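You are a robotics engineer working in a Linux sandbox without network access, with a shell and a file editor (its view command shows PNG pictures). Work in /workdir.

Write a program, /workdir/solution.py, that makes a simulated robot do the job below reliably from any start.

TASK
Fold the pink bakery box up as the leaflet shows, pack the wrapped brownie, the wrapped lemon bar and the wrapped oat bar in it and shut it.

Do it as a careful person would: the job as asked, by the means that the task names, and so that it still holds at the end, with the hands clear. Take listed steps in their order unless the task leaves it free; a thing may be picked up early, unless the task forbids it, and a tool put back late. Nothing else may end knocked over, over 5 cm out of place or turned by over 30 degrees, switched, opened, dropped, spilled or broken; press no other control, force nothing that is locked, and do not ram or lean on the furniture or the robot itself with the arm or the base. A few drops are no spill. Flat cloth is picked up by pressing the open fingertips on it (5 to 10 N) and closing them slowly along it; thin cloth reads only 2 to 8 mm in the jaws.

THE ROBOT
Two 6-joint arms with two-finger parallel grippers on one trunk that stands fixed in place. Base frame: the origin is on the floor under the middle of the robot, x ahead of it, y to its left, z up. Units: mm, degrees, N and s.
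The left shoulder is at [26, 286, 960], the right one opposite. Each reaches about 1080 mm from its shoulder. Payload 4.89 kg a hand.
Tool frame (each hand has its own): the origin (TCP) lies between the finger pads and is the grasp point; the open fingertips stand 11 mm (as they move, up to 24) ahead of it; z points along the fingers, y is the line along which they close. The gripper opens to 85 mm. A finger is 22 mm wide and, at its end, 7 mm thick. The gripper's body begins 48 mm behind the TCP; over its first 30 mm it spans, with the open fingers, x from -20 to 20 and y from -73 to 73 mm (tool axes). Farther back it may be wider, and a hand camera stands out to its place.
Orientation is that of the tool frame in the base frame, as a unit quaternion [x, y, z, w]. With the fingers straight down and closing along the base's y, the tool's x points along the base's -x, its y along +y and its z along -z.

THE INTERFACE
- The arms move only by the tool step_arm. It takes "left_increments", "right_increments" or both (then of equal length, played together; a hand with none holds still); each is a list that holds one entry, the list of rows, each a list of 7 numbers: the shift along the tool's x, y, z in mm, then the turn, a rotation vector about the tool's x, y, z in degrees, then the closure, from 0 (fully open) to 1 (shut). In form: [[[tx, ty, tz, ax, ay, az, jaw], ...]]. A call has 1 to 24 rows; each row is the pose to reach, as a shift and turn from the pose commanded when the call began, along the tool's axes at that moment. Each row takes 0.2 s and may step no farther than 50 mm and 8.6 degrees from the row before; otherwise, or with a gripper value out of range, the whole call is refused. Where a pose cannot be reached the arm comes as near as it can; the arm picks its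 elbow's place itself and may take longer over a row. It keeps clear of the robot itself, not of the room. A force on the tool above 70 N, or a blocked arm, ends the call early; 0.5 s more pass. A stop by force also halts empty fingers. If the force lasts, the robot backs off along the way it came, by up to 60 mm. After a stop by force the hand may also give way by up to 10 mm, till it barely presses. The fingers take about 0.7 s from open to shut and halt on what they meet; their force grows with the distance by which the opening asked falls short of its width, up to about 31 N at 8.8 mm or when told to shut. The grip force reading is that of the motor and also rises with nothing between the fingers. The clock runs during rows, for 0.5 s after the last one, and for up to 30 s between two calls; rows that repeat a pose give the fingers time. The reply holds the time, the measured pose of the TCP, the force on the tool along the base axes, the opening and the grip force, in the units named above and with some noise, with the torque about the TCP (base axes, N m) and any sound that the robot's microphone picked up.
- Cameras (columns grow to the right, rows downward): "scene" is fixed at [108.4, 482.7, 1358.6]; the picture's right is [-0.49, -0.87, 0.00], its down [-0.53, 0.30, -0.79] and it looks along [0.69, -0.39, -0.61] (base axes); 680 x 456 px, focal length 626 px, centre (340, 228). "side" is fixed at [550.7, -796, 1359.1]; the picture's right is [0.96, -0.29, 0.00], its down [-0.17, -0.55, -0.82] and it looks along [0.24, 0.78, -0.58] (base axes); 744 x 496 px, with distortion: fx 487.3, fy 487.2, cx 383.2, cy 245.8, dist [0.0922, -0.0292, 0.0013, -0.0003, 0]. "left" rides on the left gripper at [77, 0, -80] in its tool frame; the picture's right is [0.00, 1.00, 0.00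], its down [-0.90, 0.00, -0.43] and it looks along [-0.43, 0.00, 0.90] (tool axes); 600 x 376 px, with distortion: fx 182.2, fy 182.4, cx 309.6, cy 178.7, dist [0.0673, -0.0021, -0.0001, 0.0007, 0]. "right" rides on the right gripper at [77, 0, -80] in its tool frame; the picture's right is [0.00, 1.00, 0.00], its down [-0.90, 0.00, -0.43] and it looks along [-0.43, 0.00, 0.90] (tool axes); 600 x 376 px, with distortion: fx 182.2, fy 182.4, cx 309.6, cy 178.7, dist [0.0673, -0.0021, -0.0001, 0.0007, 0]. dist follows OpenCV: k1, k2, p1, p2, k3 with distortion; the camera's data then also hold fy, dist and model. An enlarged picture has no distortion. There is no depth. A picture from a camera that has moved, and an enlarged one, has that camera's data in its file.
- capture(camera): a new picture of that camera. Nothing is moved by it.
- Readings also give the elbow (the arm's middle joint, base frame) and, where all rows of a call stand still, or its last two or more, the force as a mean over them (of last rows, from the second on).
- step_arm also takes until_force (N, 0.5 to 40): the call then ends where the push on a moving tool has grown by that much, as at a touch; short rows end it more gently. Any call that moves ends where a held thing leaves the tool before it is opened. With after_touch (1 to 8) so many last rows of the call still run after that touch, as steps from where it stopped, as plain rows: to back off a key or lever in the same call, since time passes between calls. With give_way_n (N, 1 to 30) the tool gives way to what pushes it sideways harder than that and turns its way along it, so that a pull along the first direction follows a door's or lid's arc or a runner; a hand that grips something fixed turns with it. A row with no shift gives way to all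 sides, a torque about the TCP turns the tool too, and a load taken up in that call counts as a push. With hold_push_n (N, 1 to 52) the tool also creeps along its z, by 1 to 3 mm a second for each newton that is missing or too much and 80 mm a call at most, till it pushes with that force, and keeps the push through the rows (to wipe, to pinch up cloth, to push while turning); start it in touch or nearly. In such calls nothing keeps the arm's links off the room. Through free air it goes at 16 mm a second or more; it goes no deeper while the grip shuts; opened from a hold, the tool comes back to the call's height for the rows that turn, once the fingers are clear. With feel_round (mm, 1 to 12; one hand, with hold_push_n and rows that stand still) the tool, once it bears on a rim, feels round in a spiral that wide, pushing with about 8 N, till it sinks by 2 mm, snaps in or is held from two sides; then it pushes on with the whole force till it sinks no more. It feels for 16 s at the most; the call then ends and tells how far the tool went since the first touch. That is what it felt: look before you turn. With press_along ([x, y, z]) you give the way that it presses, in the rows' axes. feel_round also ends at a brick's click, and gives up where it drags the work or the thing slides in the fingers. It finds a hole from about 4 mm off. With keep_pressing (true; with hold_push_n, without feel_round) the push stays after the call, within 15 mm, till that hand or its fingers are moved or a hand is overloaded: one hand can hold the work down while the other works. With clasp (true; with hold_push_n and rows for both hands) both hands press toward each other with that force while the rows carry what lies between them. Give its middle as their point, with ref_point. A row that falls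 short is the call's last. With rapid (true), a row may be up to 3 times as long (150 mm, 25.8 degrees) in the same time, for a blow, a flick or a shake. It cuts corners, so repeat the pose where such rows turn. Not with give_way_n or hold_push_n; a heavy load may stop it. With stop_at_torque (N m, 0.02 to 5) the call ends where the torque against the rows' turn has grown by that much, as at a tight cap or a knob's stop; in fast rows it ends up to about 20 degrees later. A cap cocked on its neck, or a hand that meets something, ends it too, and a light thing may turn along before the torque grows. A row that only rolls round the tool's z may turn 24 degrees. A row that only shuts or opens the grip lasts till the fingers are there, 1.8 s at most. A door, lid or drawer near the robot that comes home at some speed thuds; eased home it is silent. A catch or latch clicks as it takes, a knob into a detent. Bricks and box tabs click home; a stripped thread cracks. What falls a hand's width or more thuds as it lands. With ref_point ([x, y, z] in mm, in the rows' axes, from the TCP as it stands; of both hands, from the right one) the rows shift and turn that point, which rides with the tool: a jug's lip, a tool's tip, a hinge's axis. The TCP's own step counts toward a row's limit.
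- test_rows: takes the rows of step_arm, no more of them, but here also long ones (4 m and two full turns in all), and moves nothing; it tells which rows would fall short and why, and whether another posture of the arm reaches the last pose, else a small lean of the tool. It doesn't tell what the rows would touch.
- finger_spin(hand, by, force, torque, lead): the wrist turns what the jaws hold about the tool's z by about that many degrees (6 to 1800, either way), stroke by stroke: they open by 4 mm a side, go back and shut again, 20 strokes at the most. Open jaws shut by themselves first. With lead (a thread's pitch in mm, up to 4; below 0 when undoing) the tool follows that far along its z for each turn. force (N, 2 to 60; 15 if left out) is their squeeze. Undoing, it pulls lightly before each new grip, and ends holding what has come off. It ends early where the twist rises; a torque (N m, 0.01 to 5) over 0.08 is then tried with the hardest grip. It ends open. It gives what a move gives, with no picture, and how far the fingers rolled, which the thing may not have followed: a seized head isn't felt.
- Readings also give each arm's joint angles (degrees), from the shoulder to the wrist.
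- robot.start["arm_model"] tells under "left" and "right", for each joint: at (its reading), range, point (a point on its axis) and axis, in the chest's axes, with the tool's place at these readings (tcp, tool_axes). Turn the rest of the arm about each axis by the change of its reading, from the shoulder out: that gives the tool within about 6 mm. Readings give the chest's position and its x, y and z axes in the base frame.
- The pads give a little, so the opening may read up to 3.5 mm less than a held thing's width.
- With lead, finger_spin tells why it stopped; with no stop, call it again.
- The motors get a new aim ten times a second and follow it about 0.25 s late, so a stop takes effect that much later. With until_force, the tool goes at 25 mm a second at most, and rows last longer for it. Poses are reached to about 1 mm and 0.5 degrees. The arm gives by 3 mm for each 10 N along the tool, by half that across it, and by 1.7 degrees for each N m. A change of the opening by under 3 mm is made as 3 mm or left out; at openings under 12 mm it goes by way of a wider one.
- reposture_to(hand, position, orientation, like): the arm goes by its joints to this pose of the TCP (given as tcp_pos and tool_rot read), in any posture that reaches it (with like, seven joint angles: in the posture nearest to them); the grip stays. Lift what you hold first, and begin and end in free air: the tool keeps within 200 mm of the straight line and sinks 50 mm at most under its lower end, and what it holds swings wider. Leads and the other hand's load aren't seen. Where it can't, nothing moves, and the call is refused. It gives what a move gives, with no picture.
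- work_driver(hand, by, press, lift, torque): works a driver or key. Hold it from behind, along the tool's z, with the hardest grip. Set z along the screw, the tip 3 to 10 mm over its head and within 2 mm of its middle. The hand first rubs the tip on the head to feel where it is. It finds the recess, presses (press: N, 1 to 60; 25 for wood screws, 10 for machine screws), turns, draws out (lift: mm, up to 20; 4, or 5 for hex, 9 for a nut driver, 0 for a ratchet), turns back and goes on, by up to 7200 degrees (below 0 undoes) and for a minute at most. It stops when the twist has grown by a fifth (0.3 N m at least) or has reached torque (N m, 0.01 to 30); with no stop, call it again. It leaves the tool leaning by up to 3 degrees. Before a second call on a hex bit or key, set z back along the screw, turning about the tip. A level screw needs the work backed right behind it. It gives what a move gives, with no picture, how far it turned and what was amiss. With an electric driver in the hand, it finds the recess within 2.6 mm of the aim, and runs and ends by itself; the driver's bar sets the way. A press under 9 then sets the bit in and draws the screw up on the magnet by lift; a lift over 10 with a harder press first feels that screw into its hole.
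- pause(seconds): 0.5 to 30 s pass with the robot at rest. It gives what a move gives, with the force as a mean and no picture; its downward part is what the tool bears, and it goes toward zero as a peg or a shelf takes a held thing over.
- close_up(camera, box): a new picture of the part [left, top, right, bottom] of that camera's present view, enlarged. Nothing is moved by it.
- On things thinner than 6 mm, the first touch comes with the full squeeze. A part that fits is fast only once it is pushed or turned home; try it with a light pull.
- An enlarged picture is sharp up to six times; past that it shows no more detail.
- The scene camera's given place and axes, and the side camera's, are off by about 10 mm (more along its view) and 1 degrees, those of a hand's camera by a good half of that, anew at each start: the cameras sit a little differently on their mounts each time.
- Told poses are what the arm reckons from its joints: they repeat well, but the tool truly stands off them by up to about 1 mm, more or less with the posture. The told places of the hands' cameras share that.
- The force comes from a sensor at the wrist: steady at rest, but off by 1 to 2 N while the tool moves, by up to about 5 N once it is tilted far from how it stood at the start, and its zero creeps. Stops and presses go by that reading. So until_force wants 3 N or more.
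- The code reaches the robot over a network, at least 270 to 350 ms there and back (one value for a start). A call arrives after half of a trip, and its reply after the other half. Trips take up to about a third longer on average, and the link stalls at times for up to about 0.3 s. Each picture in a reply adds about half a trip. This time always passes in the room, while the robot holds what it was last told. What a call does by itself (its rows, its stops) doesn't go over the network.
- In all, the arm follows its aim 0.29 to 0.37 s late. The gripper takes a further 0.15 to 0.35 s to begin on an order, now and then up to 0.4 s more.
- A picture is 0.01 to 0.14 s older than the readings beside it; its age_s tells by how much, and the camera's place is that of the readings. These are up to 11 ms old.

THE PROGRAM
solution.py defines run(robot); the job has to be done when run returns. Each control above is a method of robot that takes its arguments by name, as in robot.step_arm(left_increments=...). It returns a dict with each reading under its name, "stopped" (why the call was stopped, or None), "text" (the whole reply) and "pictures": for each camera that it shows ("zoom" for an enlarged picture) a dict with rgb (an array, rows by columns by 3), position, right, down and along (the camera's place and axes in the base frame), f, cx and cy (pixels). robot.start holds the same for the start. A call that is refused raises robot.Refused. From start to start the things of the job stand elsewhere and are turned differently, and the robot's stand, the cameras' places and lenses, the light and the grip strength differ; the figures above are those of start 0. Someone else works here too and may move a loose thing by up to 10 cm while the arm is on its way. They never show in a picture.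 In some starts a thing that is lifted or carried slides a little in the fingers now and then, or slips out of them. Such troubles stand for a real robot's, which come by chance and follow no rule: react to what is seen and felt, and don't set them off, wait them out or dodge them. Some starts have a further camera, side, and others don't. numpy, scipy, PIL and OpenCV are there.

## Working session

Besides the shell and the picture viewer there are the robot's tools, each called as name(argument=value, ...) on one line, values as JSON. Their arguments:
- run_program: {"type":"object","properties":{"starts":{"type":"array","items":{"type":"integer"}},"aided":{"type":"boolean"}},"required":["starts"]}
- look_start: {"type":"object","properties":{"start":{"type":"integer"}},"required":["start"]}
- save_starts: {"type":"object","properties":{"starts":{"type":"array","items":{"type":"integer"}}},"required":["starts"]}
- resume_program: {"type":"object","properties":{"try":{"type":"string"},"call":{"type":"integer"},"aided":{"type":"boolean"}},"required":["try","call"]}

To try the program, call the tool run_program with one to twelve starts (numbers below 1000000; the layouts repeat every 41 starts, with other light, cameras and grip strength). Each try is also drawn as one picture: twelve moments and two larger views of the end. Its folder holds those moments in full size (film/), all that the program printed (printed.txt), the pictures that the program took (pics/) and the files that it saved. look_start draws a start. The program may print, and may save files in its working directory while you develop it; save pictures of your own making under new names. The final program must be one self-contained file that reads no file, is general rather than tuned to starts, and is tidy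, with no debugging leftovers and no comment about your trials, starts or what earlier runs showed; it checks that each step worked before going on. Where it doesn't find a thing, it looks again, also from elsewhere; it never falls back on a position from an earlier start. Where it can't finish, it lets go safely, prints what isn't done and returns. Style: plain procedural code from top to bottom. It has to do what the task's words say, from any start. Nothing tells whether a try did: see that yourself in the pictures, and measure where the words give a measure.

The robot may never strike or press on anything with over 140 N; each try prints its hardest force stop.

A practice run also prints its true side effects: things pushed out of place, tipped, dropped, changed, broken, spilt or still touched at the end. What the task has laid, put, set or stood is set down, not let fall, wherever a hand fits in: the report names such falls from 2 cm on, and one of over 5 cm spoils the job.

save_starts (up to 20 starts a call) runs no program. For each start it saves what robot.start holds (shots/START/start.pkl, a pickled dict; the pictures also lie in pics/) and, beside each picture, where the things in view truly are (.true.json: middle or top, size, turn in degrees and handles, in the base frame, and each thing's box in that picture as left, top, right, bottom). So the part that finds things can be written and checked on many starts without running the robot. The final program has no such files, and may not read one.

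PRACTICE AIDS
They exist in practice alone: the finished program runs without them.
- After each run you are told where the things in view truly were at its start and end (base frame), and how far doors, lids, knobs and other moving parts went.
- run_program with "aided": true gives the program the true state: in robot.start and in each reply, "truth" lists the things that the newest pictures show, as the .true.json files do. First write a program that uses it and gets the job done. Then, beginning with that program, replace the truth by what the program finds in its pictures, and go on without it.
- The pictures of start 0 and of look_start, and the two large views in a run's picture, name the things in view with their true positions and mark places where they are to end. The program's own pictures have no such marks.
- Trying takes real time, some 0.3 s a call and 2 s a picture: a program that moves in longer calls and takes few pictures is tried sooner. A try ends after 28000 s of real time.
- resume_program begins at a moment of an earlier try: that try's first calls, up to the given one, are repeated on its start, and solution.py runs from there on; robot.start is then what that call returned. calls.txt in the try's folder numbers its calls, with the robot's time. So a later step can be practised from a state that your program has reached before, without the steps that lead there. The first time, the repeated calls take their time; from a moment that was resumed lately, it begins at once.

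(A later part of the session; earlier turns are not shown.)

run_program(starts=[0,7,9,12,14,31,35,11], aided=true)

```text
start 0: the program ran to its end; ended at 1063 s after 387 calls; force stops 0; side effects: none; picture: runs/034_start0/film.png
truly, at the start (base frame, mm): pink bakery box middle [765.0, -92.0, 741.0], turned 25.0 degrees; wrapped brownie middle [887.0, -337.0, 749.0], turned 168.0 degrees; pink bakery box inside top [764.0, -90.0, 743.0], turned 25.0 degrees; wrapped lemon bar middle [777.0, -425.0, 749.0], turned 30.0 degrees; wrapped oat bar middle [876.0, 420.0, 749.0], turned -9.0 degrees; pink bakery box lid middle [670.0, 108.0, 741.0], turned to 0.0 degrees (shut 90.0, open 0.0); pink bakery box lid flap middle [626.0, 202.0, 741.0], turned to 0.0 degrees (shut 90.0, open 0.0); pink bakery box right lid wing middle [766.0, 157.0, 741.0], turned to 0.0 degrees (shut 90.0, open 0.0); pink bakery box left lid wing middle [571.0, 65.0, 741.0], turned to 0.0 degrees (shut 90.0, open 0.0); pink bakery box back wall middle [716.0, 11.0, 741.0], turned to -0.0 degrees (shut 90.0, open 0.0); pink bakery box right back ear middle [823.0, 60.0, 741.0], turned to 0.0 degrees (shut 90.0, open 0.0); pink bakery box left back ear middle [610.0, -40.0, 741.0], turned to 0.0 degrees (shut 90.0, open 0.0); pink bakery box right side middle [871.0, -42.0, 741.0], turned to 0.0 degrees (shut 90.0, open 0.0); pink bakery box left side middle [658.0, -142.0, 741.0], turned to 0.0 degrees (shut 90.0, open 0.0); pink bakery box left front ear middle [706.0, -244.0, 741.0], turned to -0.0 degrees (shut 90.0, open 0.0); pink bakery box front wall middle [813.0, -194.0, 741.0], turned to -0.0 degrees (shut 90.0, open 0.0)
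truly, at the end (base frame, mm): pink bakery box middle [718.0, -113.0, 741.0], turned 1.0 degrees; wrapped brownie middle [776.0, -111.0, 752.0], turned -90.0 degrees; pink bakery box inside top [718.0, -111.0, 743.0], turned 1.0 degrees; wrapped lemon bar middle [663.0, -113.0, 752.0], turned 92.0 degrees; wrapped oat bar middle [719.0, -112.0, 752.0], turned -89.0 degrees; pink bakery box lid middle [718.0, -106.0, 792.0], turned to 93.7 degrees (shut 90.0, open 0.0); pink bakery box back wall middle [717.0, -25.0, 768.0], turned to 87.7 degrees (shut 90.0, open 0.0); pink bakery box right back ear middle [779.0, -29.0, 768.0], turned to 89.5 degrees (shut 90.0, open 0.0); pink bakery box right lid wing middle [803.0, -108.0, 772.0], turned to 94.8 degrees (shut 90.0, open 0.0); pink bakery box wall top middle [719.0, -196.0, 794.0], turned to 91.3 degrees (shut 90.0, open 0.0); pink bakery box right side middle [810.0, -112.0, 768.0], turned to 89.5 degrees (shut 90.0, open 0.0); pink bakery box left back ear middle [655.0, -30.0, 768.0], turned to 89.5 degrees (shut 90.0, open 0.0); pink bakery box left lid wing middle [632.0, -110.0, 772.0], turned to 93.1 degrees (shut 90.0, open 0.0); pink bakery box left side middle [626.0, -114.0, 768.0], turned to 89.5 degrees (shut 90.0, open 0.0); pink bakery box lid flap middle [719.0, -188.0, 768.0], turned to 86.1 degrees (shut 90.0, open 0.0); pink bakery box inner wall middle [719.0, -192.0, 768.0], turned to 87.9 degrees (shut 90.0, open 0.0)
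truly, parts that move: pink bakery box lid turns from 90 (shut) to 0 (open) degrees: 0 at the start, -0.9 to 93.7 on the way, 93.7 at the end; pink bakery box lid flap turns from 90 (shut) to 0 (open) degrees: 0 at the start, 0 to 99.6 on the way, 86.1 at the end; pink bakery box right lid wing turns from 90 (shut) to 0 (open) degrees: 0 at the start, 0 to 160.3 on the way, 94.8 at the end; pink bakery box left lid wing turns from 90 (shut) to 0 (open) degrees: 0 at the start, 0 to 157.3 on the way, 93.1 at the end; pink bakery box back wall turns from 90 (shut) to 0 (open) degrees: -0 at the start, -2.3 to 90.5 on the way, 87.7 at the end; pink bakery box right back ear turns from 90 (shut) to 0 (open) degrees: 0 at the start, -4.5 to 143.2 on the way, 89.5 at the end; pink bakery box left back ear turns from 90 (shut) to 0 (open) degrees: 0 at the start, -3.8 to 144.1 on the way, 89.5 at the end; pink bakery box right side turns from 90 (shut) to 0 (open) degrees: 0 at the start, 0 to 136.8 on the way, 89.5 at the end
the card's edge was not felt.
The box is folded, packed and shut.

start 7: the program ran to its end; ended at 732 s after 274 calls; force stops 0; side effects: none; picture: runs/034_start7/film.png
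truly, at the start (base frame, mm): pink bakery box middle [785.0, -33.0, 741.0], turned 165.0 degrees; wrapped brownie middle [757.0, -455.0, 749.0], turned 149.0 degrees; pink bakery box inside top [785.0, -34.0, 743.0], turned 165.0 degrees; wrapped lemon bar middle [1036.0, -387.0, 749.0], turned -22.0 degrees; wrapped oat bar middle [858.0, 234.0, 749.0], turned 22.0 degrees; pink bakery box right front ear middle [699.0, 106.0, 741.0], turned to -0.0 degrees (shut 90.0, open 0.0); pink bakery box right side middle [671.0, -3.0, 741.0], turned to -0.0 degrees (shut 90.0, open 0.0); pink bakery box right back ear middle [643.0, -112.0, 741.0], turned to 0.0 degrees (shut 90.0, open 0.0); pink bakery box lid flap middle [704.0, -347.0, 741.0], turned to 0.0 degrees (shut 90.0, open 0.0); pink bakery box front wall middle [814.0, 77.0, 741.0], turned to -0.0 degrees (shut 90.0, open 0.0); pink bakery box right lid wing middle [625.0, -223.0, 741.0], turned to 0.0 degrees (shut 90.0, open 0.0); pink bakery box wall top middle [821.0, 106.0, 741.0], turned to -0.0 degrees (shut 90.0, open 0.0); pink bakery box inner wall middle [828.0, 134.0, 741.0], turned to -0.0 degrees (shut 90.0, open 0.0); pink bakery box lid middle [730.0, -247.0, 741.0], turned to 0.0 degrees (shut 90.0, open 0.0); pink bakery box back wall middle [757.0, -142.0, 741.0], turned to -0.0 degrees (shut 90.0, open 0.0); pink bakery box left lid wing middle [833.0, -277.0, 741.0], turned to 0.0 degrees (shut 90.0, open 0.0)
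truly, at the end (base frame, mm): pink bakery box middle [684.0, 104.0, 742.0], turned -173.0 degrees; wrapped brownie middle [757.0, -455.0, 749.0], turned 149.0 degrees; pink bakery box inside top [685.0, 103.0, 743.0], turned -173.0 degrees; wrapped lemon bar middle [940.0, -386.0, 749.0], turned -22.0 degrees; wrapped oat bar middle [929.0, 315.0, 749.0], turned 22.0 degrees; pink bakery box lid flap middle [726.0, -218.0, 742.0], turned to 0.0 degrees (shut 90.0, open 0.0); pink bakery box left back ear middle [762.0, 27.0, 772.0], turned to 83.6 degrees (shut 90.0, open 0.0); pink bakery box right back ear middle [626.0, 10.0, 774.0], turned to 83.2 degrees (shut 90.0, open 0.0); pink bakery box back wall middle [699.0, -8.0, 742.0], turned to -0.0 degrees (shut 90.0, open 0.0); pink bakery box left side middle [779.0, 117.0, 768.0], turned to 80.6 degrees (shut 90.0, open 0.0); pink bakery box lid middle [712.0, -115.0, 741.0], turned to 0.0 degrees (shut 90.0, open 0.0); pink bakery box right side middle [587.0, 92.0, 767.0], turned to 75.5 degrees (shut 90.0, open 0.0); pink bakery box right lid wing middle [606.0, -132.0, 742.0], turned to 0.0 degrees (shut 90.0, open 0.0); pink bakery box left lid wing middle [820.0, -105.0, 742.0], turned to 0.1 degrees (shut 90.0, open 0.0); pink bakery box left front ear middle [740.0, 203.0, 772.0], turned to 75.8 degrees (shut 90.0, open 0.0); pink bakery box right front ear middle [602.0, 187.0, 774.0], turned to 72.6 degrees (shut 90.0, open 0.0)
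truly, parts that move: pink bakery box right front ear turns from 90 (shut) to 0 (open) degrees: -0 at the start, -1.2 to 145 on the way, 72.6 at the end; pink bakery box right side turns from 90 (shut) to 0 (open) degrees: -0 at the start, -1.1 to 134.9 on the way, 75.5 at the end; pink bakery box right back ear turns from 90 (shut) to 0 (open) degrees: 0 at the start, -1.2 to 144.3 on the way, 83.2 at the end; pink bakery box lid flap turns from 90 (shut) to 0 (open) degrees: 0 at the start, 0 to 0.1 on the way, 0 at the end; pink bakery box front wall turns from 90 (shut) to 0 (open) degrees: -0 at the start, -0.1 to 91.8 on the way, 12.9 at the end; pink bakery box right lid wing turns from 90 (shut) to 0 (open) degrees: 0 at the start, 0 to 0 on the way, 0 at the end; pink bakery box wall top turns from 90 (shut) to 0 (open) degrees: -0 at the start, -0 to 58.7 on the way, 26.4 at the end; pink bakery box inner wall turns from 90 (shut) to 0 (open) degrees: -0 at the start, -0.1 to 107.9 on the way, 49.7 at the end
the front wall is not up.
the front wall is not up.
three tries failed.
Not done: lock the front wall, stand the back wall up, fold the wings, fold the flap, pack the bars, shut the lid

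start 9: the program ran to its end; ended at 738 s after 273 calls; force stops 0; side effects: none; picture: runs/034_start9/film.png
truly, at the start (base frame, mm): pink bakery box middle [840.0, -107.0, 741.0], turned 165.0 degrees; wrapped brownie middle [641.0, -441.0, 749.0], turned 75.0 degrees; pink bakery box inside top [840.0, -108.0, 743.0], turned 165.0 degrees; wrapped lemon bar middle [884.0, -519.0, 749.0], turned -136.0 degrees; wrapped oat bar middle [697.0, 299.0, 749.0], turned 121.0 degrees; pink bakery box right front ear middle [755.0, 32.0, 741.0], turned to -0.0 degrees (shut 90.0, open 0.0); pink bakery box right side middle [726.0, -76.0, 741.0], turned to 0.0 degrees (shut 90.0, open 0.0); pink bakery box right lid wing middle [678.0, -296.0, 741.0], turned to 0.0 degrees (shut 90.0, open 0.0); pink bakery box lid flap middle [756.0, -420.0, 741.0], turned to 0.0 degrees (shut 90.0, open 0.0); pink bakery box right back ear middle [697.0, -185.0, 741.0], turned to 0.0 degrees (shut 90.0, open 0.0); pink bakery box lid middle [783.0, -320.0, 741.0], turned to 0.0 degrees (shut 90.0, open 0.0); pink bakery box front wall middle [869.0, 3.0, 741.0], turned to -0.0 degrees (shut 90.0, open 0.0)
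truly, at the end (base frame, mm): pink bakery box middle [672.0, 113.0, 742.0], turned -175.0 degrees; wrapped brownie middle [655.0, -475.0, 749.0], turned 76.0 degrees; pink bakery box inside top [672.0, 111.0, 743.0], turned -175.0 degrees; wrapped lemon bar middle [884.0, -519.0, 749.0], turned -136.0 degrees; wrapped oat bar middle [695.0, 411.0, 749.0], turned 122.0 degrees; pink bakery box lid flap middle [702.0, -211.0, 742.0], turned to 0.0 degrees (shut 90.0, open 0.0); pink bakery box left back ear middle [746.0, 32.0, 772.0], turned to 81.6 degrees (shut 90.0, open 0.0); pink bakery box right back ear middle [606.0, 20.0, 777.0], turned to 84.8 degrees (shut 90.0, open 0.0); pink bakery box back wall middle [682.0, 0.0, 742.0], turned to -0.0 degrees (shut 90.0, open 0.0); pink bakery box left side middle [767.0, 122.0, 768.0], turned to 81.7 degrees (shut 90.0, open 0.0); pink bakery box lid middle [692.0, -108.0, 741.0], turned to 0.0 degrees (shut 90.0, open 0.0); pink bakery box left lid wing middle [800.0, -101.0, 742.0], turned to 0.1 degrees (shut 90.0, open 0.0); pink bakery box right side middle [571.0, 103.0, 766.0], turned to 67.8 degrees (shut 90.0, open 0.0); pink bakery box right lid wing middle [586.0, -121.0, 742.0], turned to 0.1 degrees (shut 90.0, open 0.0); pink bakery box left front ear middle [730.0, 205.0, 772.0], turned to 83.5 degrees (shut 90.0, open 0.0); pink bakery box inner wall middle [660.0, 239.0, 805.0], turned to 36.5 degrees (shut 90.0, open 0.0)
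truly, parts that move: pink bakery box right front ear turns from 90 (shut) to 0 (open) degrees: -0 at the start, -1.8 to 142.9 on the way, 82.1 at the end; pink bakery box right side turns from 90 (shut) to 0 (open) degrees: 0 at the start, 0 to 135.2 on the way, 67.8 at the end; pink bakery box right lid wing turns from 90 (shut) to 0 (open) degrees: 0 at the start, 0 to 0.1 on the way, 0.1 at the end; pink bakery box lid flap turns from 90 (shut) to 0 (open) degrees: 0 at the start, 0 to 0 on the way, 0 at the end; pink bakery box right back ear turns from 90 (shut) to 0 (open) degrees: 0 at the start, -1.7 to 148.2 on the way, 84.8 at the end; pink bakery box lid turns from 90 (shut) to 0 (open) degrees: 0 at the start, -0.6 to 0.1 on the way, 0 at the end; pink bakery box front wall turns from 90 (shut) to 0 (open) degrees: -0 at the start, -0 to 91.8 on the way, 36.7 at the end; pink bakery box back wall turns from 90 (shut) to 0 (open) degrees: -0 at the start, -1.7 to 0.1 on the way, -0 at the end
the front wall is not up.
the front wall is not up.
three tries failed.
Not done: lock the front wall, stand the back wall up, fold the wings, fold the flap, pack the bars, shut the lid

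start 12: the program ran to its end; ended at 1011 s after 361 calls; force stops 0; side effects: none; picture: runs/034_start12/film.png
truly, at the start (base frame, mm): pink bakery box middle [778.0, -126.0, 741.0], turned 17.0 degrees; wrapped brownie middle [710.0, -490.0, 749.0], turned -121.0 degrees; pink bakery box inside top [778.0, -125.0, 743.0], turned 17.0 degrees; wrapped lemon bar middle [963.0, -353.0, 749.0], turned -37.0 degrees; wrapped oat bar middle [694.0, 325.0, 749.0], turned -61.0 degrees; pink bakery box left lid wing middle [609.0, 57.0, 741.0], turned to 0.0 degrees (shut 90.0, open 0.0); pink bakery box lid flap middle [682.0, 184.0, 741.0], turned to 0.0 degrees (shut 90.0, open 0.0); pink bakery box lid middle [713.0, 85.0, 741.0], turned to 0.0 degrees (shut 90.0, open 0.0); pink bakery box left back ear middle [632.0, -54.0, 741.0], turned to 0.0 degrees (shut 90.0, open 0.0); pink bakery box left front ear middle [699.0, -269.0, 741.0], turned to -0.0 degrees (shut 90.0, open 0.0); pink bakery box back wall middle [745.0, -18.0, 741.0], turned to -0.0 degrees (shut 90.0, open 0.0); pink bakery box right lid wing middle [815.0, 120.0, 741.0], turned to 0.0 degrees (shut 90.0, open 0.0); pink bakery box inner wall middle [830.0, -291.0, 741.0], turned to -0.0 degrees (shut 90.0, open 0.0); pink bakery box wall top middle [821.0, -263.0, 741.0], turned to -0.0 degrees (shut 90.0, open 0.0); pink bakery box front wall middle [812.0, -234.0, 741.0], turned to -0.0 degrees (shut 90.0, open 0.0)
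truly, at the end (base frame, mm): pink bakery box middle [713.0, -105.0, 741.0], turned -1.0 degrees; wrapped brownie middle [692.0, -274.0, 749.0], turned -130.0 degrees; pink bakery box inside top [713.0, -103.0, 743.0], turned -1.0 degrees; wrapped lemon bar middle [749.0, -105.0, 752.0], turned 90.0 degrees; wrapped oat bar middle [695.0, 348.0, 749.0], turned -60.0 degrees; pink bakery box lid flap middle [715.0, 191.0, 839.0], turned to 48.6 degrees (shut 90.0, open 0.0); pink bakery box wall top middle [712.0, -188.0, 794.0], turned to 93.1 degrees (shut 90.0, open 0.0); pink bakery box left front ear middle [649.0, -188.0, 768.0], turned to 89.6 degrees (shut 90.0, open 0.0); pink bakery box left lid wing middle [629.0, 104.0, 810.0], turned to 95.3 degrees (shut 90.0, open 0.0); pink bakery box front wall middle [712.0, -192.0, 768.0], turned to 89.5 degrees (shut 90.0, open 0.0); pink bakery box inner wall middle [712.0, -185.0, 768.0], turned to 86.1 degrees (shut 90.0, open 0.0); pink bakery box lid middle [714.0, 107.0, 790.0], turned to -0.9 degrees (shut 90.0, open 0.0); pink bakery box left side middle [621.0, -104.0, 768.0], turned to 89.6 degrees (shut 90.0, open 0.0); pink bakery box right front ear middle [774.0, -189.0, 768.0], turned to 89.6 degrees (shut 90.0, open 0.0); pink bakery box right lid wing middle [799.0, 103.0, 810.0], turned to 96.7 degrees (shut 90.0, open 0.0)
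truly, parts that move: pink bakery box left lid wing turns from 90 (shut) to 0 (open) degrees: 0 at the start, 0 to 160 on the way, 95.3 at the end; pink bakery box lid flap turns from 90 (shut) to 0 (open) degrees: 0 at the start, 0 to 100.4 on the way, 48.6 at the end; pink bakery box lid turns from 90 (shut) to 0 (open) degrees: 0 at the start, -0.9 to 6.2 on the way, -0.9 at the end; pink bakery box left back ear turns from 90 (shut) to 0 (open) degrees: 0 at the start, -2.7 to 144.2 on the way, 83.9 at the end; pink bakery box left front ear turns from 90 (shut) to 0 (open) degrees: -0 at the start, -2.7 to 144.1 on the way, 89.6 at the end; pink bakery box back wall turns from 90 (shut) to 0 (open) degrees: -0 at the start, -1.7 to 83.5 on the way, 21.4 at the end; pink bakery box right lid wing turns from 90 (shut) to 0 (open) degrees: 0 at the start, 0 to 162.2 on the way, 96.7 at the end; pink bakery box inner wall turns from 90 (shut) to 0 (open) degrees: -0 at the start, -0.5 to 122.5 on the way, 86.1 at the end
a bar was not where it had been seen.
a bar was not where it had been seen.
a bar was not where it had been seen.
a bar could not be laid in the box.
Not done: pack the bars, shut the lid

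start 14: the program ran to its end; ended at 1035 s after 385 calls; force stops 0; side effects: bar oat broken; picture: runs/034_start14/film.png
truly, at the start (base frame, mm): pink bakery box middle [758.0, -124.0, 741.0], turned 4.0 degrees; wrapped brownie middle [796.0, -482.0, 749.0], turned -5.0 degrees; pink bakery box inside top [758.0, -122.0, 743.0], turned 4.0 degrees; wrapped lemon bar middle [932.0, -378.0, 749.0], turned 97.0 degrees; wrapped oat bar middle [790.0, 288.0, 749.0], turned 134.0 degrees; pink bakery box left lid wing middle [633.0, 92.0, 741.0], turned to 0.0 degrees (shut 90.0, open 0.0); pink bakery box lid middle [741.0, 97.0, 741.0], turned to 0.0 degrees (shut 90.0, open 0.0); pink bakery box left back ear middle [632.0, -21.0, 741.0], turned to 0.0 degrees (shut 90.0, open 0.0); pink bakery box lid flap middle [733.0, 200.0, 741.0], turned to 0.0 degrees (shut 90.0, open 0.0); pink bakery box back wall middle [749.0, -11.0, 741.0], turned to -0.0 degrees (shut 90.0, open 0.0); pink bakery box left front ear middle [649.0, -245.0, 741.0], turned to -0.0 degrees (shut 90.0, open 0.0); pink bakery box right lid wing middle [848.0, 108.0, 741.0], turned to 0.0 degrees (shut 90.0, open 0.0); pink bakery box inner wall middle [772.0, -296.0, 741.0], turned to -0.0 degrees (shut 90.0, open 0.0); pink bakery box left side middle [640.0, -133.0, 741.0], turned to 0.0 degrees (shut 90.0, open 0.0); pink bakery box wall top middle [769.0, -267.0, 741.0], turned to -0.0 degrees (shut 90.0, open 0.0); pink bakery box right back ear middle [867.0, -3.0, 741.0], turned to 0.0 degrees (shut 90.0, open 0.0)
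truly, at the end (base frame, mm): pink bakery box middle [708.0, -111.0, 741.0], turned -3.0 degrees; wrapped brownie middle [653.0, -109.0, 752.0], turned 88.0 degrees; pink bakery box inside top [708.0, -110.0, 743.0], turned -3.0 degrees; wrapped lemon bar middle [766.0, -113.0, 752.0], turned -93.0 degrees; wrapped oat bar middle [709.0, -112.0, 752.0], turned 87.0 degrees; pink bakery box lid middle [708.0, -104.0, 792.0], turned to 93.9 degrees (shut 90.0, open 0.0); pink bakery box back wall middle [712.0, -24.0, 768.0], turned to 87.7 degrees (shut 90.0, open 0.0); pink bakery box right back ear middle [774.0, -31.0, 768.0], turned to 89.5 degrees (shut 90.0, open 0.0); pink bakery box right lid wing middle [793.0, -111.0, 772.0], turned to 95.8 degrees (shut 90.0, open 0.0); pink bakery box wall top middle [704.0, -195.0, 794.0], turned to 92.6 degrees (shut 90.0, open 0.0); pink bakery box right side middle [799.0, -116.0, 768.0], turned to 89.6 degrees (shut 90.0, open 0.0); pink bakery box left back ear middle [649.0, -25.0, 768.0], turned to 89.5 degrees (shut 90.0, open 0.0); pink bakery box left lid wing middle [622.0, -103.0, 772.0], turned to 94.1 degrees (shut 90.0, open 0.0); pink bakery box left side middle [616.0, -107.0, 768.0], turned to 89.6 degrees (shut 90.0, open 0.0); pink bakery box lid flap middle [704.0, -187.0, 768.0], turned to 85.9 degrees (shut 90.0, open 0.0); pink bakery box inner wall middle [704.0, -191.0, 768.0], turned to 86.7 degrees (shut 90.0, open 0.0)
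truly, parts that move: pink bakery box left lid wing turns from 90 (shut) to 0 (open) degrees: 0 at the start, 0 to 158.1 on the way, 94.1 at the end; pink bakery box lid turns from 90 (shut) to 0 (open) degrees: 0 at the start, -1 to 93.9 on the way, 93.9 at the end; pink bakery box left back ear turns from 90 (shut) to 0 (open) degrees: 0 at the start, -2.9 to 145.2 on the way, 89.5 at the end; pink bakery box lid flap turns from 90 (shut) to 0 (open) degrees: 0 at the start, 0 to 101.8 on the way, 85.9 at the end; pink bakery box back wall turns from 90 (shut) to 0 (open) degrees: -0 at the start, -1.8 to 90.5 on the way, 87.7 at the end; pink bakery box left front ear turns from 90 (shut) to 0 (open) degrees: -0 at the start, -2.9 to 145.5 on the way, 89.6 at the end; pink bakery box right lid wing turns from 90 (shut) to 0 (open) degrees: 0 at the start, 0 to 160.8 on the way, 95.8 at the end; pink bakery box inner wall turns from 90 (shut) to 0 (open) degrees: -0 at the start, -0.5 to 122.4 on the way, 86.7 at the end
The box is folded, packed and shut.

start 31: the program ran to its end; ended at 970 s after 362 calls; force stops 0; side effects: none; picture: runs/034_start31/film.png
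truly, at the start (base frame, mm): pink bakery box middle [714.0, 223.0, 741.0], turned -136.0 degrees; wrapped brownie middle [762.0, -187.0, 749.0], turned 15.0 degrees; pink bakery box inside top [716.0, 222.0, 743.0], turned -136.0 degrees; wrapped lemon bar middle [866.0, -200.0, 749.0], turned 79.0 degrees; wrapped oat bar middle [672.0, 522.0, 749.0], turned 140.0 degrees; pink bakery box inner wall middle [594.0, 346.0, 741.0], turned to -0.0 degrees (shut 90.0, open 0.0); pink bakery box wall top middle [614.0, 325.0, 741.0], turned to -0.0 degrees (shut 90.0, open 0.0); pink bakery box front wall middle [635.0, 304.0, 741.0], turned to -0.0 degrees (shut 90.0, open 0.0); pink bakery box left front ear middle [720.0, 386.0, 741.0], turned to -0.0 degrees (shut 90.0, open 0.0); pink bakery box right back ear middle [709.0, 60.0, 741.0], turned to 0.0 degrees (shut 90.0, open 0.0); pink bakery box right front ear middle [551.0, 221.0, 741.0], turned to -0.0 degrees (shut 90.0, open 0.0); pink bakery box right side middle [630.0, 140.0, 741.0], turned to 0.0 degrees (shut 90.0, open 0.0); pink bakery box right lid wing middle [795.0, -13.0, 741.0], turned to 0.0 degrees (shut 90.0, open 0.0); pink bakery box left side middle [799.0, 306.0, 741.0], turned to 0.0 degrees (shut 90.0, open 0.0); pink bakery box back wall middle [794.0, 142.0, 741.0], turned to -0.0 degrees (shut 90.0, open 0.0); pink bakery box lid middle [869.0, 65.0, 741.0], turned to 0.0 degrees (shut 90.0, open 0.0)
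truly, at the end (base frame, mm): pink bakery box middle [713.0, 120.0, 741.0], turned -177.0 degrees; wrapped brownie middle [717.0, 119.0, 752.0], turned 92.0 degrees; pink bakery box inside top [713.0, 118.0, 743.0], turned -177.0 degrees; wrapped lemon bar middle [661.0, 121.0, 752.0], turned 91.0 degrees; wrapped oat bar middle [773.0, 122.0, 752.0], turned 93.0 degrees; pink bakery box lid middle [714.0, 113.0, 792.0], turned to 93.8 degrees (shut 90.0, open 0.0); pink bakery box back wall middle [717.0, 32.0, 768.0], turned to 87.7 degrees (shut 90.0, open 0.0); pink bakery box left back ear middle [779.0, 39.0, 768.0], turned to 89.5 degrees (shut 90.0, open 0.0); pink bakery box left lid wing middle [798.0, 120.0, 772.0], turned to 95.4 degrees (shut 90.0, open 0.0); pink bakery box wall top middle [709.0, 203.0, 794.0], turned to 91.7 degrees (shut 90.0, open 0.0); pink bakery box left side middle [805.0, 124.0, 768.0], turned to 89.5 degrees (shut 90.0, open 0.0); pink bakery box right back ear middle [655.0, 34.0, 768.0], turned to 89.5 degrees (shut 90.0, open 0.0); pink bakery box right lid wing middle [629.0, 112.0, 772.0], turned to 96.9 degrees (shut 90.0, open 0.0); pink bakery box right side middle [622.0, 116.0, 768.0], turned to 89.5 degrees (shut 90.0, open 0.0); pink bakery box lid flap middle [710.0, 195.0, 768.0], turned to 86.0 degrees (shut 90.0, open 0.0); pink bakery box inner wall middle [710.0, 199.0, 768.0], turned to 87.5 degrees (shut 90.0, open 0.0)
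truly, parts that move: pink bakery box inner wall turns from 90 (shut) to 0 (open) degrees: -0 at the start, -0 to 122.4 on the way, 87.5 at the end; pink bakery box wall top turns from 90 (shut) to 0 (open) degrees: -0 at the start, -0 to 95.1 on the way, 91.7 at the end; pink bakery box front wall turns from 90 (shut) to 0 (open) degrees: -0 at the start, -0 to 91.6 on the way, 89.5 at the end; pink bakery box left front ear turns from 90 (shut) to 0 (open) degrees: -0 at the start, -6.2 to 145.6 on the way, 89.6 at the end; pink bakery box right back ear turns from 90 (shut) to 0 (open) degrees: 0 at the start, -3.1 to 144.4 on the way, 89.5 at the end; pink bakery box right front ear turns from 90 (shut) to 0 (open) degrees: -0 at the start, -3.2 to 144.6 on the way, 89.6 at the end; pink bakery box right side turns from 90 (shut) to 0 (open) degrees: 0 at the start, 0 to 136.1 on the way, 89.5 at the end; pink bakery box right lid wing turns from 90 (shut) to 0 (open) degrees: 0 at the start, 0 to 163.1 on the way, 96.9 at the end
The box is folded, packed and shut.

start 35: the program ran to its end; ended at 1107 s after 422 calls; force stops 0; side effects: none; picture: runs/034_start35/film.png
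truly, at the start (base frame, mm): pink bakery box middle [796.0, -126.0, 741.0], turned 52.0 degrees; wrapped brownie middle [672.0, -328.0, 749.0], turned 165.0 degrees; pink bakery box inside top [794.0, -125.0, 743.0], turned 52.0 degrees; wrapped lemon bar middle [824.0, -406.0, 749.0], turned 100.0 degrees; wrapped oat bar middle [883.0, 229.0, 749.0], turned 130.0 degrees; pink bakery box lid flap middle [539.0, 73.0, 741.0], turned to -0.0 degrees (shut 90.0, open 0.0); pink bakery box right lid wing middle [684.0, 96.0, 741.0], turned to 0.0 degrees (shut 90.0, open 0.0); pink bakery box lid middle [621.0, 9.0, 741.0], turned to -0.0 degrees (shut 90.0, open 0.0); pink bakery box left lid wing middle [552.0, -74.0, 741.0], turned to 0.0 degrees (shut 90.0, open 0.0); pink bakery box left side middle [724.0, -220.0, 741.0], turned to 0.0 degrees (shut 90.0, open 0.0); pink bakery box back wall middle [706.0, -57.0, 741.0], turned to -0.0 degrees (shut 90.0, open 0.0); pink bakery box right back ear middle [779.0, 36.0, 741.0], turned to 0.0 degrees (shut 90.0, open 0.0); pink bakery box left front ear middle [813.0, -288.0, 741.0], turned to -0.0 degrees (shut 90.0, open 0.0); pink bakery box left back ear middle [635.0, -151.0, 741.0], turned to 0.0 degrees (shut 90.0, open 0.0)
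truly, at the end (base frame, mm): pink bakery box middle [733.0, -112.0, 741.0], turned 2.0 degrees; wrapped brownie middle [769.0, -112.0, 752.0], turned -87.0 degrees; pink bakery box inside top [733.0, -110.0, 743.0], turned 2.0 degrees; wrapped lemon bar middle [754.0, -244.0, 749.0], turned -164.0 degrees; wrapped oat bar middle [905.0, 229.0, 749.0], turned 130.0 degrees; pink bakery box lid flap middle [722.0, 196.0, 813.0], turned to 42.3 degrees (shut 90.0, open 0.0); pink bakery box wall top middle [736.0, -195.0, 794.0], turned to 91.9 degrees (shut 90.0, open 0.0); pink bakery box left front ear middle [673.0, -197.0, 768.0], turned to 89.6 degrees (shut 90.0, open 0.0); pink bakery box left lid wing middle [639.0, 100.0, 796.0], turned to 93.5 degrees (shut 90.0, open 0.0); pink bakery box front wall middle [736.0, -199.0, 768.0], turned to 89.5 degrees (shut 90.0, open 0.0); pink bakery box inner wall middle [736.0, -192.0, 768.0], turned to 87.3 degrees (shut 90.0, open 0.0); pink bakery box left side middle [641.0, -115.0, 768.0], turned to 89.4 degrees (shut 90.0, open 0.0); pink bakery box right front ear middle [798.0, -193.0, 768.0], turned to 89.6 degrees (shut 90.0, open 0.0); pink bakery box lid middle [725.0, 105.0, 775.0], turned to -0.7 degrees (shut 90.0, open 0.0)
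truly, parts that move: pink bakery box lid flap turns from 90 (shut) to 0 (open) degrees: -0 at the start, -0 to 101 on the way, 42.3 at the end; pink bakery box right lid wing turns from 90 (shut) to 0 (open) degrees: 0 at the start, 0 to 158.4 on the way, 94.4 at the end; pink bakery box lid turns from 90 (shut) to 0 (open) degrees: -0 at the start, -2.2 to 0.3 on the way, -0.7 at the end; pink bakery box left lid wing turns from 90 (shut) to 0 (open) degrees: 0 at the start, 0 to 157 on the way, 93.5 at the end; pink bakery box left side turns from 90 (shut) to 0 (open) degrees: 0 at the start, 0 to 136.2 on the way, 89.4 at the end; pink bakery box back wall turns from 90 (shut) to 0 (open) degrees: -0 at the start, -1.7 to 83 on the way, 14.8 at the end; pink bakery box right back ear turns from 90 (shut) to 0 (open) degrees: 0 at the start, -5.3 to 144.4 on the way, 83.5 at the end; pink bakery box left front ear turns from 90 (shut) to 0 (open) degrees: -0 at the start, -3.4 to 142.9 on the way, 89.6 at the end
the front wall is not up.
a pose is out of reach.
the flap was not between the fingers.
a bar was not where it had been seen.
a bar was not where it had been seen.
a bar was not where it had been seen.
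a bar could not be laid in the box.
Not done: pack the bars, shut the lid

start 11: the program ran to its end; ended at 1008 s after 357 calls; force stops 0; side effects: none; picture: runs/034_start11/film.png
truly, at the start (base frame, mm): pink bakery box middle [838.0, -84.0, 741.0], turned 38.0 degrees; wrapped brownie middle [934.0, -440.0, 749.0], turned 149.0 degrees; pink bakery box inside top [837.0, -83.0, 743.0], turned 38.0 degrees; wrapped lemon bar middle [610.0, -397.0, 749.0], turned 120.0 degrees; wrapped oat bar middle [939.0, 160.0, 749.0], turned 17.0 degrees; pink bakery box lid flap middle [638.0, 171.0, 741.0], turned to 0.0 degrees (shut 90.0, open 0.0); pink bakery box left lid wing middle [615.0, 26.0, 741.0], turned to 0.0 degrees (shut 90.0, open 0.0); pink bakery box lid middle [702.0, 90.0, 741.0], turned to 0.0 degrees (shut 90.0, open 0.0); pink bakery box right lid wing middle [784.0, 159.0, 741.0], turned to 0.0 degrees (shut 90.0, open 0.0); pink bakery box left back ear middle [676.0, -68.0, 741.0], turned to 0.0 degrees (shut 90.0, open 0.0); pink bakery box left side middle [745.0, -157.0, 741.0], turned to 0.0 degrees (shut 90.0, open 0.0); pink bakery box back wall middle [768.0, 5.0, 741.0], turned to -0.0 degrees (shut 90.0, open 0.0); pink bakery box left front ear middle [814.0, -246.0, 741.0], turned to -0.0 degrees (shut 90.0, open 0.0)
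truly, at the end (base frame, mm): pink bakery box middle [712.0, -108.0, 741.0], turned -2.0 degrees; wrapped brownie middle [659.0, -105.0, 752.0], turned -91.0 degrees; pink bakery box inside top [712.0, -107.0, 743.0], turned -2.0 degrees; wrapped lemon bar middle [772.0, -110.0, 752.0], turned -93.0 degrees; wrapped oat bar middle [717.0, -109.0, 752.0], turned -92.0 degrees; pink bakery box lid middle [712.0, -101.0, 793.0], turned to 93.6 degrees (shut 90.0, open 0.0); pink bakery box back wall middle [715.0, -21.0, 768.0], turned to 87.7 degrees (shut 90.0, open 0.0); pink bakery box right back ear middle [778.0, -27.0, 768.0], turned to 89.5 degrees (shut 90.0, open 0.0); pink bakery box left back ear middle [653.0, -23.0, 768.0], turned to 89.5 degrees (shut 90.0, open 0.0); pink bakery box right lid wing middle [797.0, -107.0, 772.0], turned to 94.6 degrees (shut 90.0, open 0.0); pink bakery box right side middle [804.0, -112.0, 768.0], turned to 89.5 degrees (shut 90.0, open 0.0); pink bakery box left lid wing middle [627.0, -101.0, 772.0], turned to 94.4 degrees (shut 90.0, open 0.0); pink bakery box left side middle [620.0, -105.0, 768.0], turned to 89.5 degrees (shut 90.0, open 0.0); pink bakery box wall top middle [709.0, -192.0, 794.0], turned to 91.1 degrees (shut 90.0, open 0.0); pink bakery box lid flap middle [709.0, -184.0, 769.0], turned to 86.1 degrees (shut 90.0, open 0.0); pink bakery box inner wall middle [709.0, -188.0, 768.0], turned to 88.2 degrees (shut 90.0, open 0.0)
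truly, parts that move: pink bakery box lid flap turns from 90 (shut) to 0 (open) degrees: 0 at the start, 0 to 101.4 on the way, 86.1 at the end; pink bakery box left lid wing turns from 90 (shut) to 0 (open) degrees: 0 at the start, 0 to 159.7 on the way, 94.4 at the end; pink bakery box lid turns from 90 (shut) to 0 (open) degrees: 0 at the start, -1.1 to 93.6 on the way, 93.6 at the end; pink bakery box right lid wing turns from 90 (shut) to 0 (open) degrees: 0 at the start, 0 to 160.1 on the way, 94.6 at the end; pink bakery box left back ear turns from 90 (shut) to 0 (open) degrees: 0 at the start, -3 to 143.8 on the way, 89.5 at the end; pink bakery box left side turns from 90 (shut) to 0 (open) degrees: 0 at the start, 0 to 136 on the way, 89.5 at the end; pink bakery box back wall turns from 90 (shut) to 0 (open) degrees: -0 at the start, -1.8 to 90.5 on the way, 87.7 at the end; pink bakery box left front ear turns from 90 (shut) to 0 (open) degrees: -0 at the start, -3.1 to 144.2 on the way, 89.6 at the end
The box is folded, packed and shut.
```

```bash
cd /workdir; for s in 7 9 31 35; do echo "#### $s"; awk '/=== fold_front/{n++} n==1' runs/034_start$s/log.txt | awk '/=== stand/{exit} {print}' | grep -v " pry\]\| pin\]\|^snap" | cut -c1-200 | sed 's/stopped in row [0-9]* ([a-z]* hand): //; s/; the commanded pose now//'; done
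```

```text
#### 7
=== fold_front at call 149 t=392
[161 426s raise_front_wall] L[-0.3,-181.7,4.9] F=[-0.1,-0.7,0.4] g=45.2/0.3  
[162 430s raise_front_wall] L[-1.2,-55.1,93.6] F=[0.8,-1.6,2.5] g=46.1/1.0  RS=79 RFE=86 FW=77 WT=31 IW=12 LFE=87
[163 434s raise_front_wall] L[-1.1,-165.1,117.1] F=[0.0,-0.7,-0.2] g=45.5/0.1  RFE=84 FW=36 WT=16 IW=3 LFE=83
[166 447s roll_front_wall] L[-0.3,-82.3,18.4] F=[0.7,-0.4,5.2] g=67.7/1.0  RS=80 RFE=88 FW=81 WT=37 IW=59 LFE=88
[167 449s lock_front_wall] L[-0.5,-82.1,21.0] e=[-1,1,2] F=[0.9,0.1,4.8] g=64.8/1.2  
[168 451s lock_front_wall] L[-0.5,-82.1,21.0] e=[-1,1,2] F=[0.6,0.1,4.8] g=64.8/1.7  
[169 454s lock_front_wall] L[-0.5,-82.1,21.0] e=[-1,1,2] F=[0.8,0.0,4.8] g=64.8/1.8  
[170 456s lock_front_wall] L[-0.5,-82.1,21.0] e=[-1,1,2] F=[0.6,0.0,4.9] g=64.8/2.0  
[171 458s lock_front_wall] L[-34.2,-82.4,21.2] e=[1,1,3] F=[3.7,0.7,6.2] g=73.3/1.7  RFE=91 FW=79 WT=33 IW=66 LFE=90
[175 467s lock_front_wall] R[48.1,-81.0,61.9] e=[0,1,14] F=[0.2,-1.0,2.0] g=0.0/10.4 touch 
[176 469s lock_front_wall] R[48.0,-81.5,59.4] F=[-6.9,1.4,21.0] g=0.0/10.5  RS=82 LS=82 RFE=89 WT=31 IW=76 LFE=88
[177 476s lock_front_wall] L[-35.5,-80.6,23.9] e=[-1,2,6] F=[-1.5,2.2,2.6] g=61.2/2.1  RS=85 LS=85 WT=34 IW=80
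[178 479s lock_front_wall] R[49.3,-84.0,56.2] F=[-7.3,-1.1,40.5] g=0.0/10.5  BW=-2 WT=38 IW=78
[179 481s lock_front_wall] L[-33.8,-81.3,19.1] e=[1,2,8] F=[3.8,-0.3,4.9] g=62.5/1.2  RS=87 LS=87 FW=78 WT=47 IW=70
[180 483s lock_front_wall] L[-34.6,-81.1,20.4] e=[0,2,6] F=[0.9,0.6,3.5] g=59.9/1.2  WT=52 IW=66
[182 488s lock_front_wall] L[-34.4,-80.9,23.3] e=[0,2,5] F=[0.1,1.2,3.4] g=58.3/2.2 R[47.5,-81.9,66.3] F=[-0.1,0.1,1.4] g=0.0/16.4  BW=-0 FW=75 WT=46 IW=69
[183 490s lock_front_wall] R[47.3,-81.7,56.3] e=[-1,0,8] F=[0.0,-0.1,1.5] g=0.0/9.7 touch 
[184 493s lock_front_wall] R[47.6,-82.3,55.4] F=[-5.1,3.3,22.7] g=0.0/10.5  IW=70
[185 500s lock_front_wall] L[-35.0,-81.3,24.6] e=[0,2,7] F=[1.1,-2.8,1.6] g=56.3/1.8  RS=88 LS=88 WT=48
[186 502s lock_front_wall] R[48.7,-84.1,54.1] F=[-10.8,4.4,47.6] g=0.0/10.5  BW=-2 WT=53 IW=66
[187 505s lock_front_wall] L[-33.9,-81.4,20.6] e=[1,2,9] F=[2.5,-3.2,5.9] g=59.2/1.8  RS=90 LS=90 WT=57 IW=63
[188 507s lock_front_wall] L[-34.5,-81.4,21.3] e=[0,2,7] F=[2.9,-2.2,2.8] g=59.2/2.4  
[191 512s lock_front_wall] L[-35.2,-80.0,25.9] e=[0,3,8] F=[-0.1,0.1,0.8] g=57.2/2.9 R[48.0,-82.2,66.3] F=[0.3,-0.3,1.1] g=0.0/16.0  BW=-0 RS=88 LS=88 WT=50 IW=66
[192 514s lock_front_wall] R[48.0,-82.0,55.8] e=[0,0,8] F=[0.0,-0.3,1.5] g=0.0/9.7 touch 
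[193 517s lock_front_wall] R[48.2,-82.6,55.1] F=[-5.6,3.7,21.1] g=0.0/10.2  
[194 524s lock_front_wall] L[-35.2,-80.8,26.9] e=[0,2,9] F=[2.3,-3.2,0.1] g=56.9/3.7  WT=52
[195 526s lock_front_wall] R[48.8,-84.0,53.9] F=[-9.1,5.0,48.2] g=0.0/10.0  BW=-2 RS=90 LS=90 WT=57 IW=63
[196 529s lock_front_wall] L[-34.6,-80.8,23.7] e=[0,2,13] F=[3.3,-3.6,6.5] g=58.9/3.2  WT=58 IW=61
[197 531s lock_front_wall] L[-34.5,-80.6,23.6] e=[0,2,10] F=[4.1,-3.8,1.7] g=58.9/3.0  
[199 534s lock_front_wall] L[-35.2,-79.9,26.4] e=[0,3,8] F=[-0.1,-0.1,0.7] g=56.9/4.0 R[47.2,-82.3,66.2] F=[0.3,0.4,0.6] g=0.0/15.9  BW=-0 WT=52 IW=67
[201 542s lock_front_wall] L[-64.6,-83.1,81.2] F=[0.4,-0.1,-1.6] g=28.4/0.1  RS=80 LS=82 RFE=84 FW=64 WT=39 IW=54 LFE=84
fit#[23] q=0.56 [712.7, 70.7, -86.7] err=[0.7, -0.3, -0.7]   FW=50 WT=33 IW=46
fit#[23] q=0.67 [711.6, 71.0, -86.5] err=[-0.4, -0.0, -0.5] {'front wall': 31}  
#### 9
=== fold_front at call 161 t=426
[173 461s raise_front_wall] L[-0.7,-182.1,4.0] F=[-0.2,0.1,1.0] g=44.8/0.1  
[174 466s raise_front_wall] L[-0.6,-55.1,92.6] F=[0.5,-1.2,2.7] g=45.2/1.0  RFE=87 FW=78 WT=33 IW=11 LFE=87
[175 469s raise_front_wall] L[-0.4,-164.6,115.3] F=[-0.2,0.3,0.4] g=44.8/0.1  RFE=83 FW=37 WT=17 IW=4 LFE=84
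[182 491s roll_front_wall] L[0.8,-81.7,19.1] e=[1,2,3] F=[1.3,4.9,6.7] g=48.5/4.0  RFE=88 FW=81 WT=38 IW=66 LFE=88
[183 493s lock_front_wall] L[0.8,-82.8,19.9] F=[1.9,2.6,4.6] g=47.5/4.4  RS=82
[184 495s lock_front_wall] L[0.8,-82.8,19.9] F=[2.1,2.3,4.8] g=47.5/4.4  
[185 497s lock_front_wall] L[0.8,-83.0,19.9] F=[2.1,2.0,4.9] g=47.5/4.1  FW=80
[186 499s lock_front_wall] L[0.8,-83.1,19.9] F=[2.1,2.1,4.7] g=47.5/3.9  
[188 504s lock_front_wall] L[-32.9,-82.7,22.2] e=[2,1,4] F=[4.2,0.6,9.1] g=53.5/3.0  FW=77 WT=33 IW=73
[192 512s lock_front_wall] R[47.1,-82.4,59.8] e=[-1,0,12] F=[-1.0,0.6,-0.2] g=0.0/15.2 touch 
[193 515s lock_front_wall] R[47.3,-81.9,57.0] F=[-6.4,5.0,22.1] g=0.0/14.7  RS=84 FW=79 WT=28 LS=84 IW=84
[194 522s lock_front_wall] L[-32.4,-83.2,25.3] e=[2,0,7] F=[1.0,-2.6,3.6] g=48.5/4.9  RS=85 WT=33 LS=85 IW=80
[195 524s lock_front_wall] R[48.5,-83.3,55.7] F=[-10.0,5.3,41.2] g=0.0/15.2  BW=-1 WT=38 IW=78
[196 526s lock_front_wall] L[-31.8,-84.0,21.2] e=[3,-1,10] F=[2.8,-4.1,10.2] g=50.5/3.8  RS=86 FW=78 WT=44 LS=86 IW=72
[197 529s lock_front_wall] L[-31.9,-84.4,20.8] e=[3,-1,7] F=[3.3,-3.8,3.8] g=50.8/4.2  WT=49 IW=68
[199 532s lock_front_wall] L[-32.9,-82.0,23.9] e=[2,1,6] F=[-1.4,1.2,3.1] g=49.2/4.6 R[48.0,-82.5,66.9] F=[-0.3,0.4,-0.5] g=0.0/20.0  BW=-0 WT=41 IW=74
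[200 534s lock_front_wall] R[48.3,-82.6,56.8] e=[0,-1,9] F=[-0.5,0.6,0.5] g=0.0/15.1 touch 
[201 537s lock_front_wall] R[48.5,-83.4,56.0] F=[-6.8,3.0,21.2] g=0.0/15.3  
[202 544s lock_front_wall] L[-32.7,-83.2,25.2] e=[2,0,7] F=[2.0,-2.5,2.3] g=48.5/4.7  WT=44 IW=72
[203 547s lock_front_wall] R[49.6,-84.9,55.0] F=[-12.0,6.5,49.1] g=0.0/15.4  BW=-2 WT=49 IW=69
[204 549s lock_front_wall] L[-32.3,-84.1,22.3] e=[3,-1,11] F=[3.0,-6.3,11.1] g=50.5/4.9  RS=88 FW=77 WT=58 LS=88 IW=60
[205 551s lock_front_wall] L[-32.5,-84.2,21.8] e=[2,-1,8] F=[3.7,-3.5,4.0] g=50.8/4.8  WT=65 IW=54
[207 554s lock_front_wall] L[-32.6,-82.5,25.0] e=[2,1,7] F=[-0.4,0.5,2.6] g=47.5/5.0 R[47.6,-82.2,66.8] F=[-0.0,0.5,-1.2] g=0.0/19.6  BW=-0 WT=51 IW=66
[208 557s lock_front_wall] R[48.6,-82.3,56.4] e=[1,0,8] F=[0.5,0.6,0.3] g=0.0/15.4 touch 
[209 559s lock_front_wall] R[48.7,-83.2,55.5] F=[-5.6,4.6,22.6] g=0.0/15.4  WT=54 IW=63
[210 566s lock_front_wall] L[-32.7,-83.0,25.9] e=[2,0,8] F=[0.6,-2.2,1.4] g=47.2/5.5  FW=75 WT=58 IW=59
[211 569s lock_front_wall] R[49.2,-83.8,54.1] F=[-9.8,6.4,47.3] g=0.0/14.9  BW=-2 WT=64 IW=55
[212 571s lock_front_wall] L[-32.0,-84.0,23.7] e=[3,-1,13] F=[3.0,-4.3,10.9] g=48.5/4.6  RS=90 WT=66 LS=90 IW=52
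[213 574s lock_front_wall] L[-31.8,-83.8,23.5] e=[3,-1,9] F=[4.4,-3.9,5.3] g=48.5/5.3  
[215 577s lock_front_wall] L[-32.9,-82.1,25.2] e=[2,1,7] F=[-0.0,0.9,2.7] g=46.5/5.3 R[48.0,-82.1,66.3] F=[-0.5,0.5,-0.5] g=0.0/20.0  RS=88 BW=-0 WT=54 LS=88 IW=63
[217 585s lock_front_wall] L[-64.5,-83.7,82.2] F=[-0.8,0.5,-0.2] g=27.5/0.2  RS=81 RFE=83 FW=62 WT=42 LS=82 IW=53 LFE=84
fit#[24] q=0.56 [699.0, 88.0, -88.9] err=[3.0, -2.0, -0.9]   FW=50 WT=37 IW=47
fit#[24] q=0.66 [699.4, 87.8, -89.0] err=[3.4, -2.2, -1.0] {'front wall': 77}  
#### 31
=== fold_front at call 145 t=390
[157 427s raise_front_wall] L[-0.3,-181.5,4.2] F=[0.1,0.8,0.4] g=45.3/0.0  
[158 431s raise_front_wall] L[-1.4,-55.3,92.9] F=[0.8,-0.9,1.8] g=45.6/0.6  IW=12 WT=33 FW=76 RFE=86 LFE=87
[159 435s raise_front_wall] L[-0.5,-165.1,115.9] F=[-0.2,1.0,-0.6] g=45.3/0.1  IW=3 WT=16 FW=36 RFE=84 LFE=85
[162 449s roll_front_wall] L[-0.6,-74.9,34.6] e=[-1,8,18] F=[-7.6,16.9,38.4] g=27.6/28.2  IW=108 WT=29 FW=89 RFE=89 LFE=89 RS=84 LS=84
[163 452s lock_front_wall] L[-0.8,-79.9,26.3] e=[-1,3,7] F=[-4.1,6.2,17.2] g=17.1/11.4  IW=115 WT=48 RS=87 LS=87
[165 456s lock_front_wall] L[-34.2,-82.6,18.2] F=[3.0,2.3,0.8] g=14.9/2.1  IW=122 WT=52 FW=90
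[169 464s lock_front_wall] R[47.8,-82.6,59.0] e=[0,0,11] F=[-0.1,0.6,0.0] g=0.0/23.9 touch IW=121 WT=50
[170 467s lock_front_wall] R[47.7,-83.1,58.1] F=[-5.2,3.8,21.1] g=0.0/23.7  IW=115 WT=56
[171 470s lock_front_wall] L[-34.2,-85.4,17.9] F=[3.7,-4.6,-0.5] g=9.3/28.8  IW=119 WT=61 RS=88 LS=88
[172 472s lock_front_wall] R[48.5,-82.3,57.5] F=[-8.2,7.3,40.7] g=0.0/23.8  IW=117 WT=62
[173 474s lock_front_wall] L[-33.6,-85.6,17.7] e=[1,-2,7] F=[1.4,-8.4,11.7] g=9.3/28.7  IW=115 WT=65
[174 477s lock_front_wall] L[-35.5,-83.6,14.5] F=[-0.1,-1.7,-0.4] g=17.1/0.0 heard: click, click IW=85 WT=95 RS=90 LS=90 BW=-1
[176 480s lock_front_wall] L[-63.8,-84.0,81.0] F=[-0.1,-1.8,-1.2] g=27.9/0.0  WT=93
fit#[23] q=0.90 [710.7, 119.9, -86.8] err=[2.7, 0.9, -0.8]   
fit#[23] q=0.91 [710.2, 119.2, -86.7] err=[2.2, 0.2, -0.7] {'front wall': 88}  
#### 35
=== fold_front at call 154 t=407
[166 442s raise_front_wall] R[0.9,-182.1,3.3] e=[1,0,-2] F=[0.6,0.3,0.7] g=44.7/0.1  
[167 447s raise_front_wall] R[0.3,-54.3,90.6] e=[0,1,-2] F=[0.6,0.0,0.1] g=44.7/0.1  WT=1 IW=10
[168 451s raise_front_wall] R[0.5,-164.1,115.2] F=[0.5,-0.2,-0.1] g=44.7/0.1  
[171 464s roll_front_wall] R[1.1,-84.1,15.1] F=[0.6,-0.1,0.6] g=9.9/0.1  
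[172 466s lock_front_wall] R[0.8,-82.7,17.3] F=[-0.1,0.8,0.2] g=15.1/0.1  
[173 469s lock_front_wall] R[-34.2,-83.2,16.3] F=[1.2,0.1,-0.5] g=15.1/0.1  
[177 477s lock_front_wall] L[47.7,-82.5,49.2] F=[-0.1,-0.3,1.8] g=0.0/36.2  RS=88
>>> the front wall is not up.
[179 481s let_go] L[47.5,-82.5,121.3] F=[0.5,0.3,-0.3] g=46.0/0.1  LS=80 LFE=85 RS=82 RFE=81
[180 484s let_go] R[-34.7,-83.1,88.2] F=[0.7,0.7,-0.5] g=46.0/0.0  LFE=83
fit#[24] q=0.79 [721.1, -108.4, 92.3] err=[1.1, 0.6, 0.3]   
fit#[24] q=0.72 [721.1, -108.3, 92.3] err=[1.1, 0.7, 0.3] {'front wall': 30}  
```

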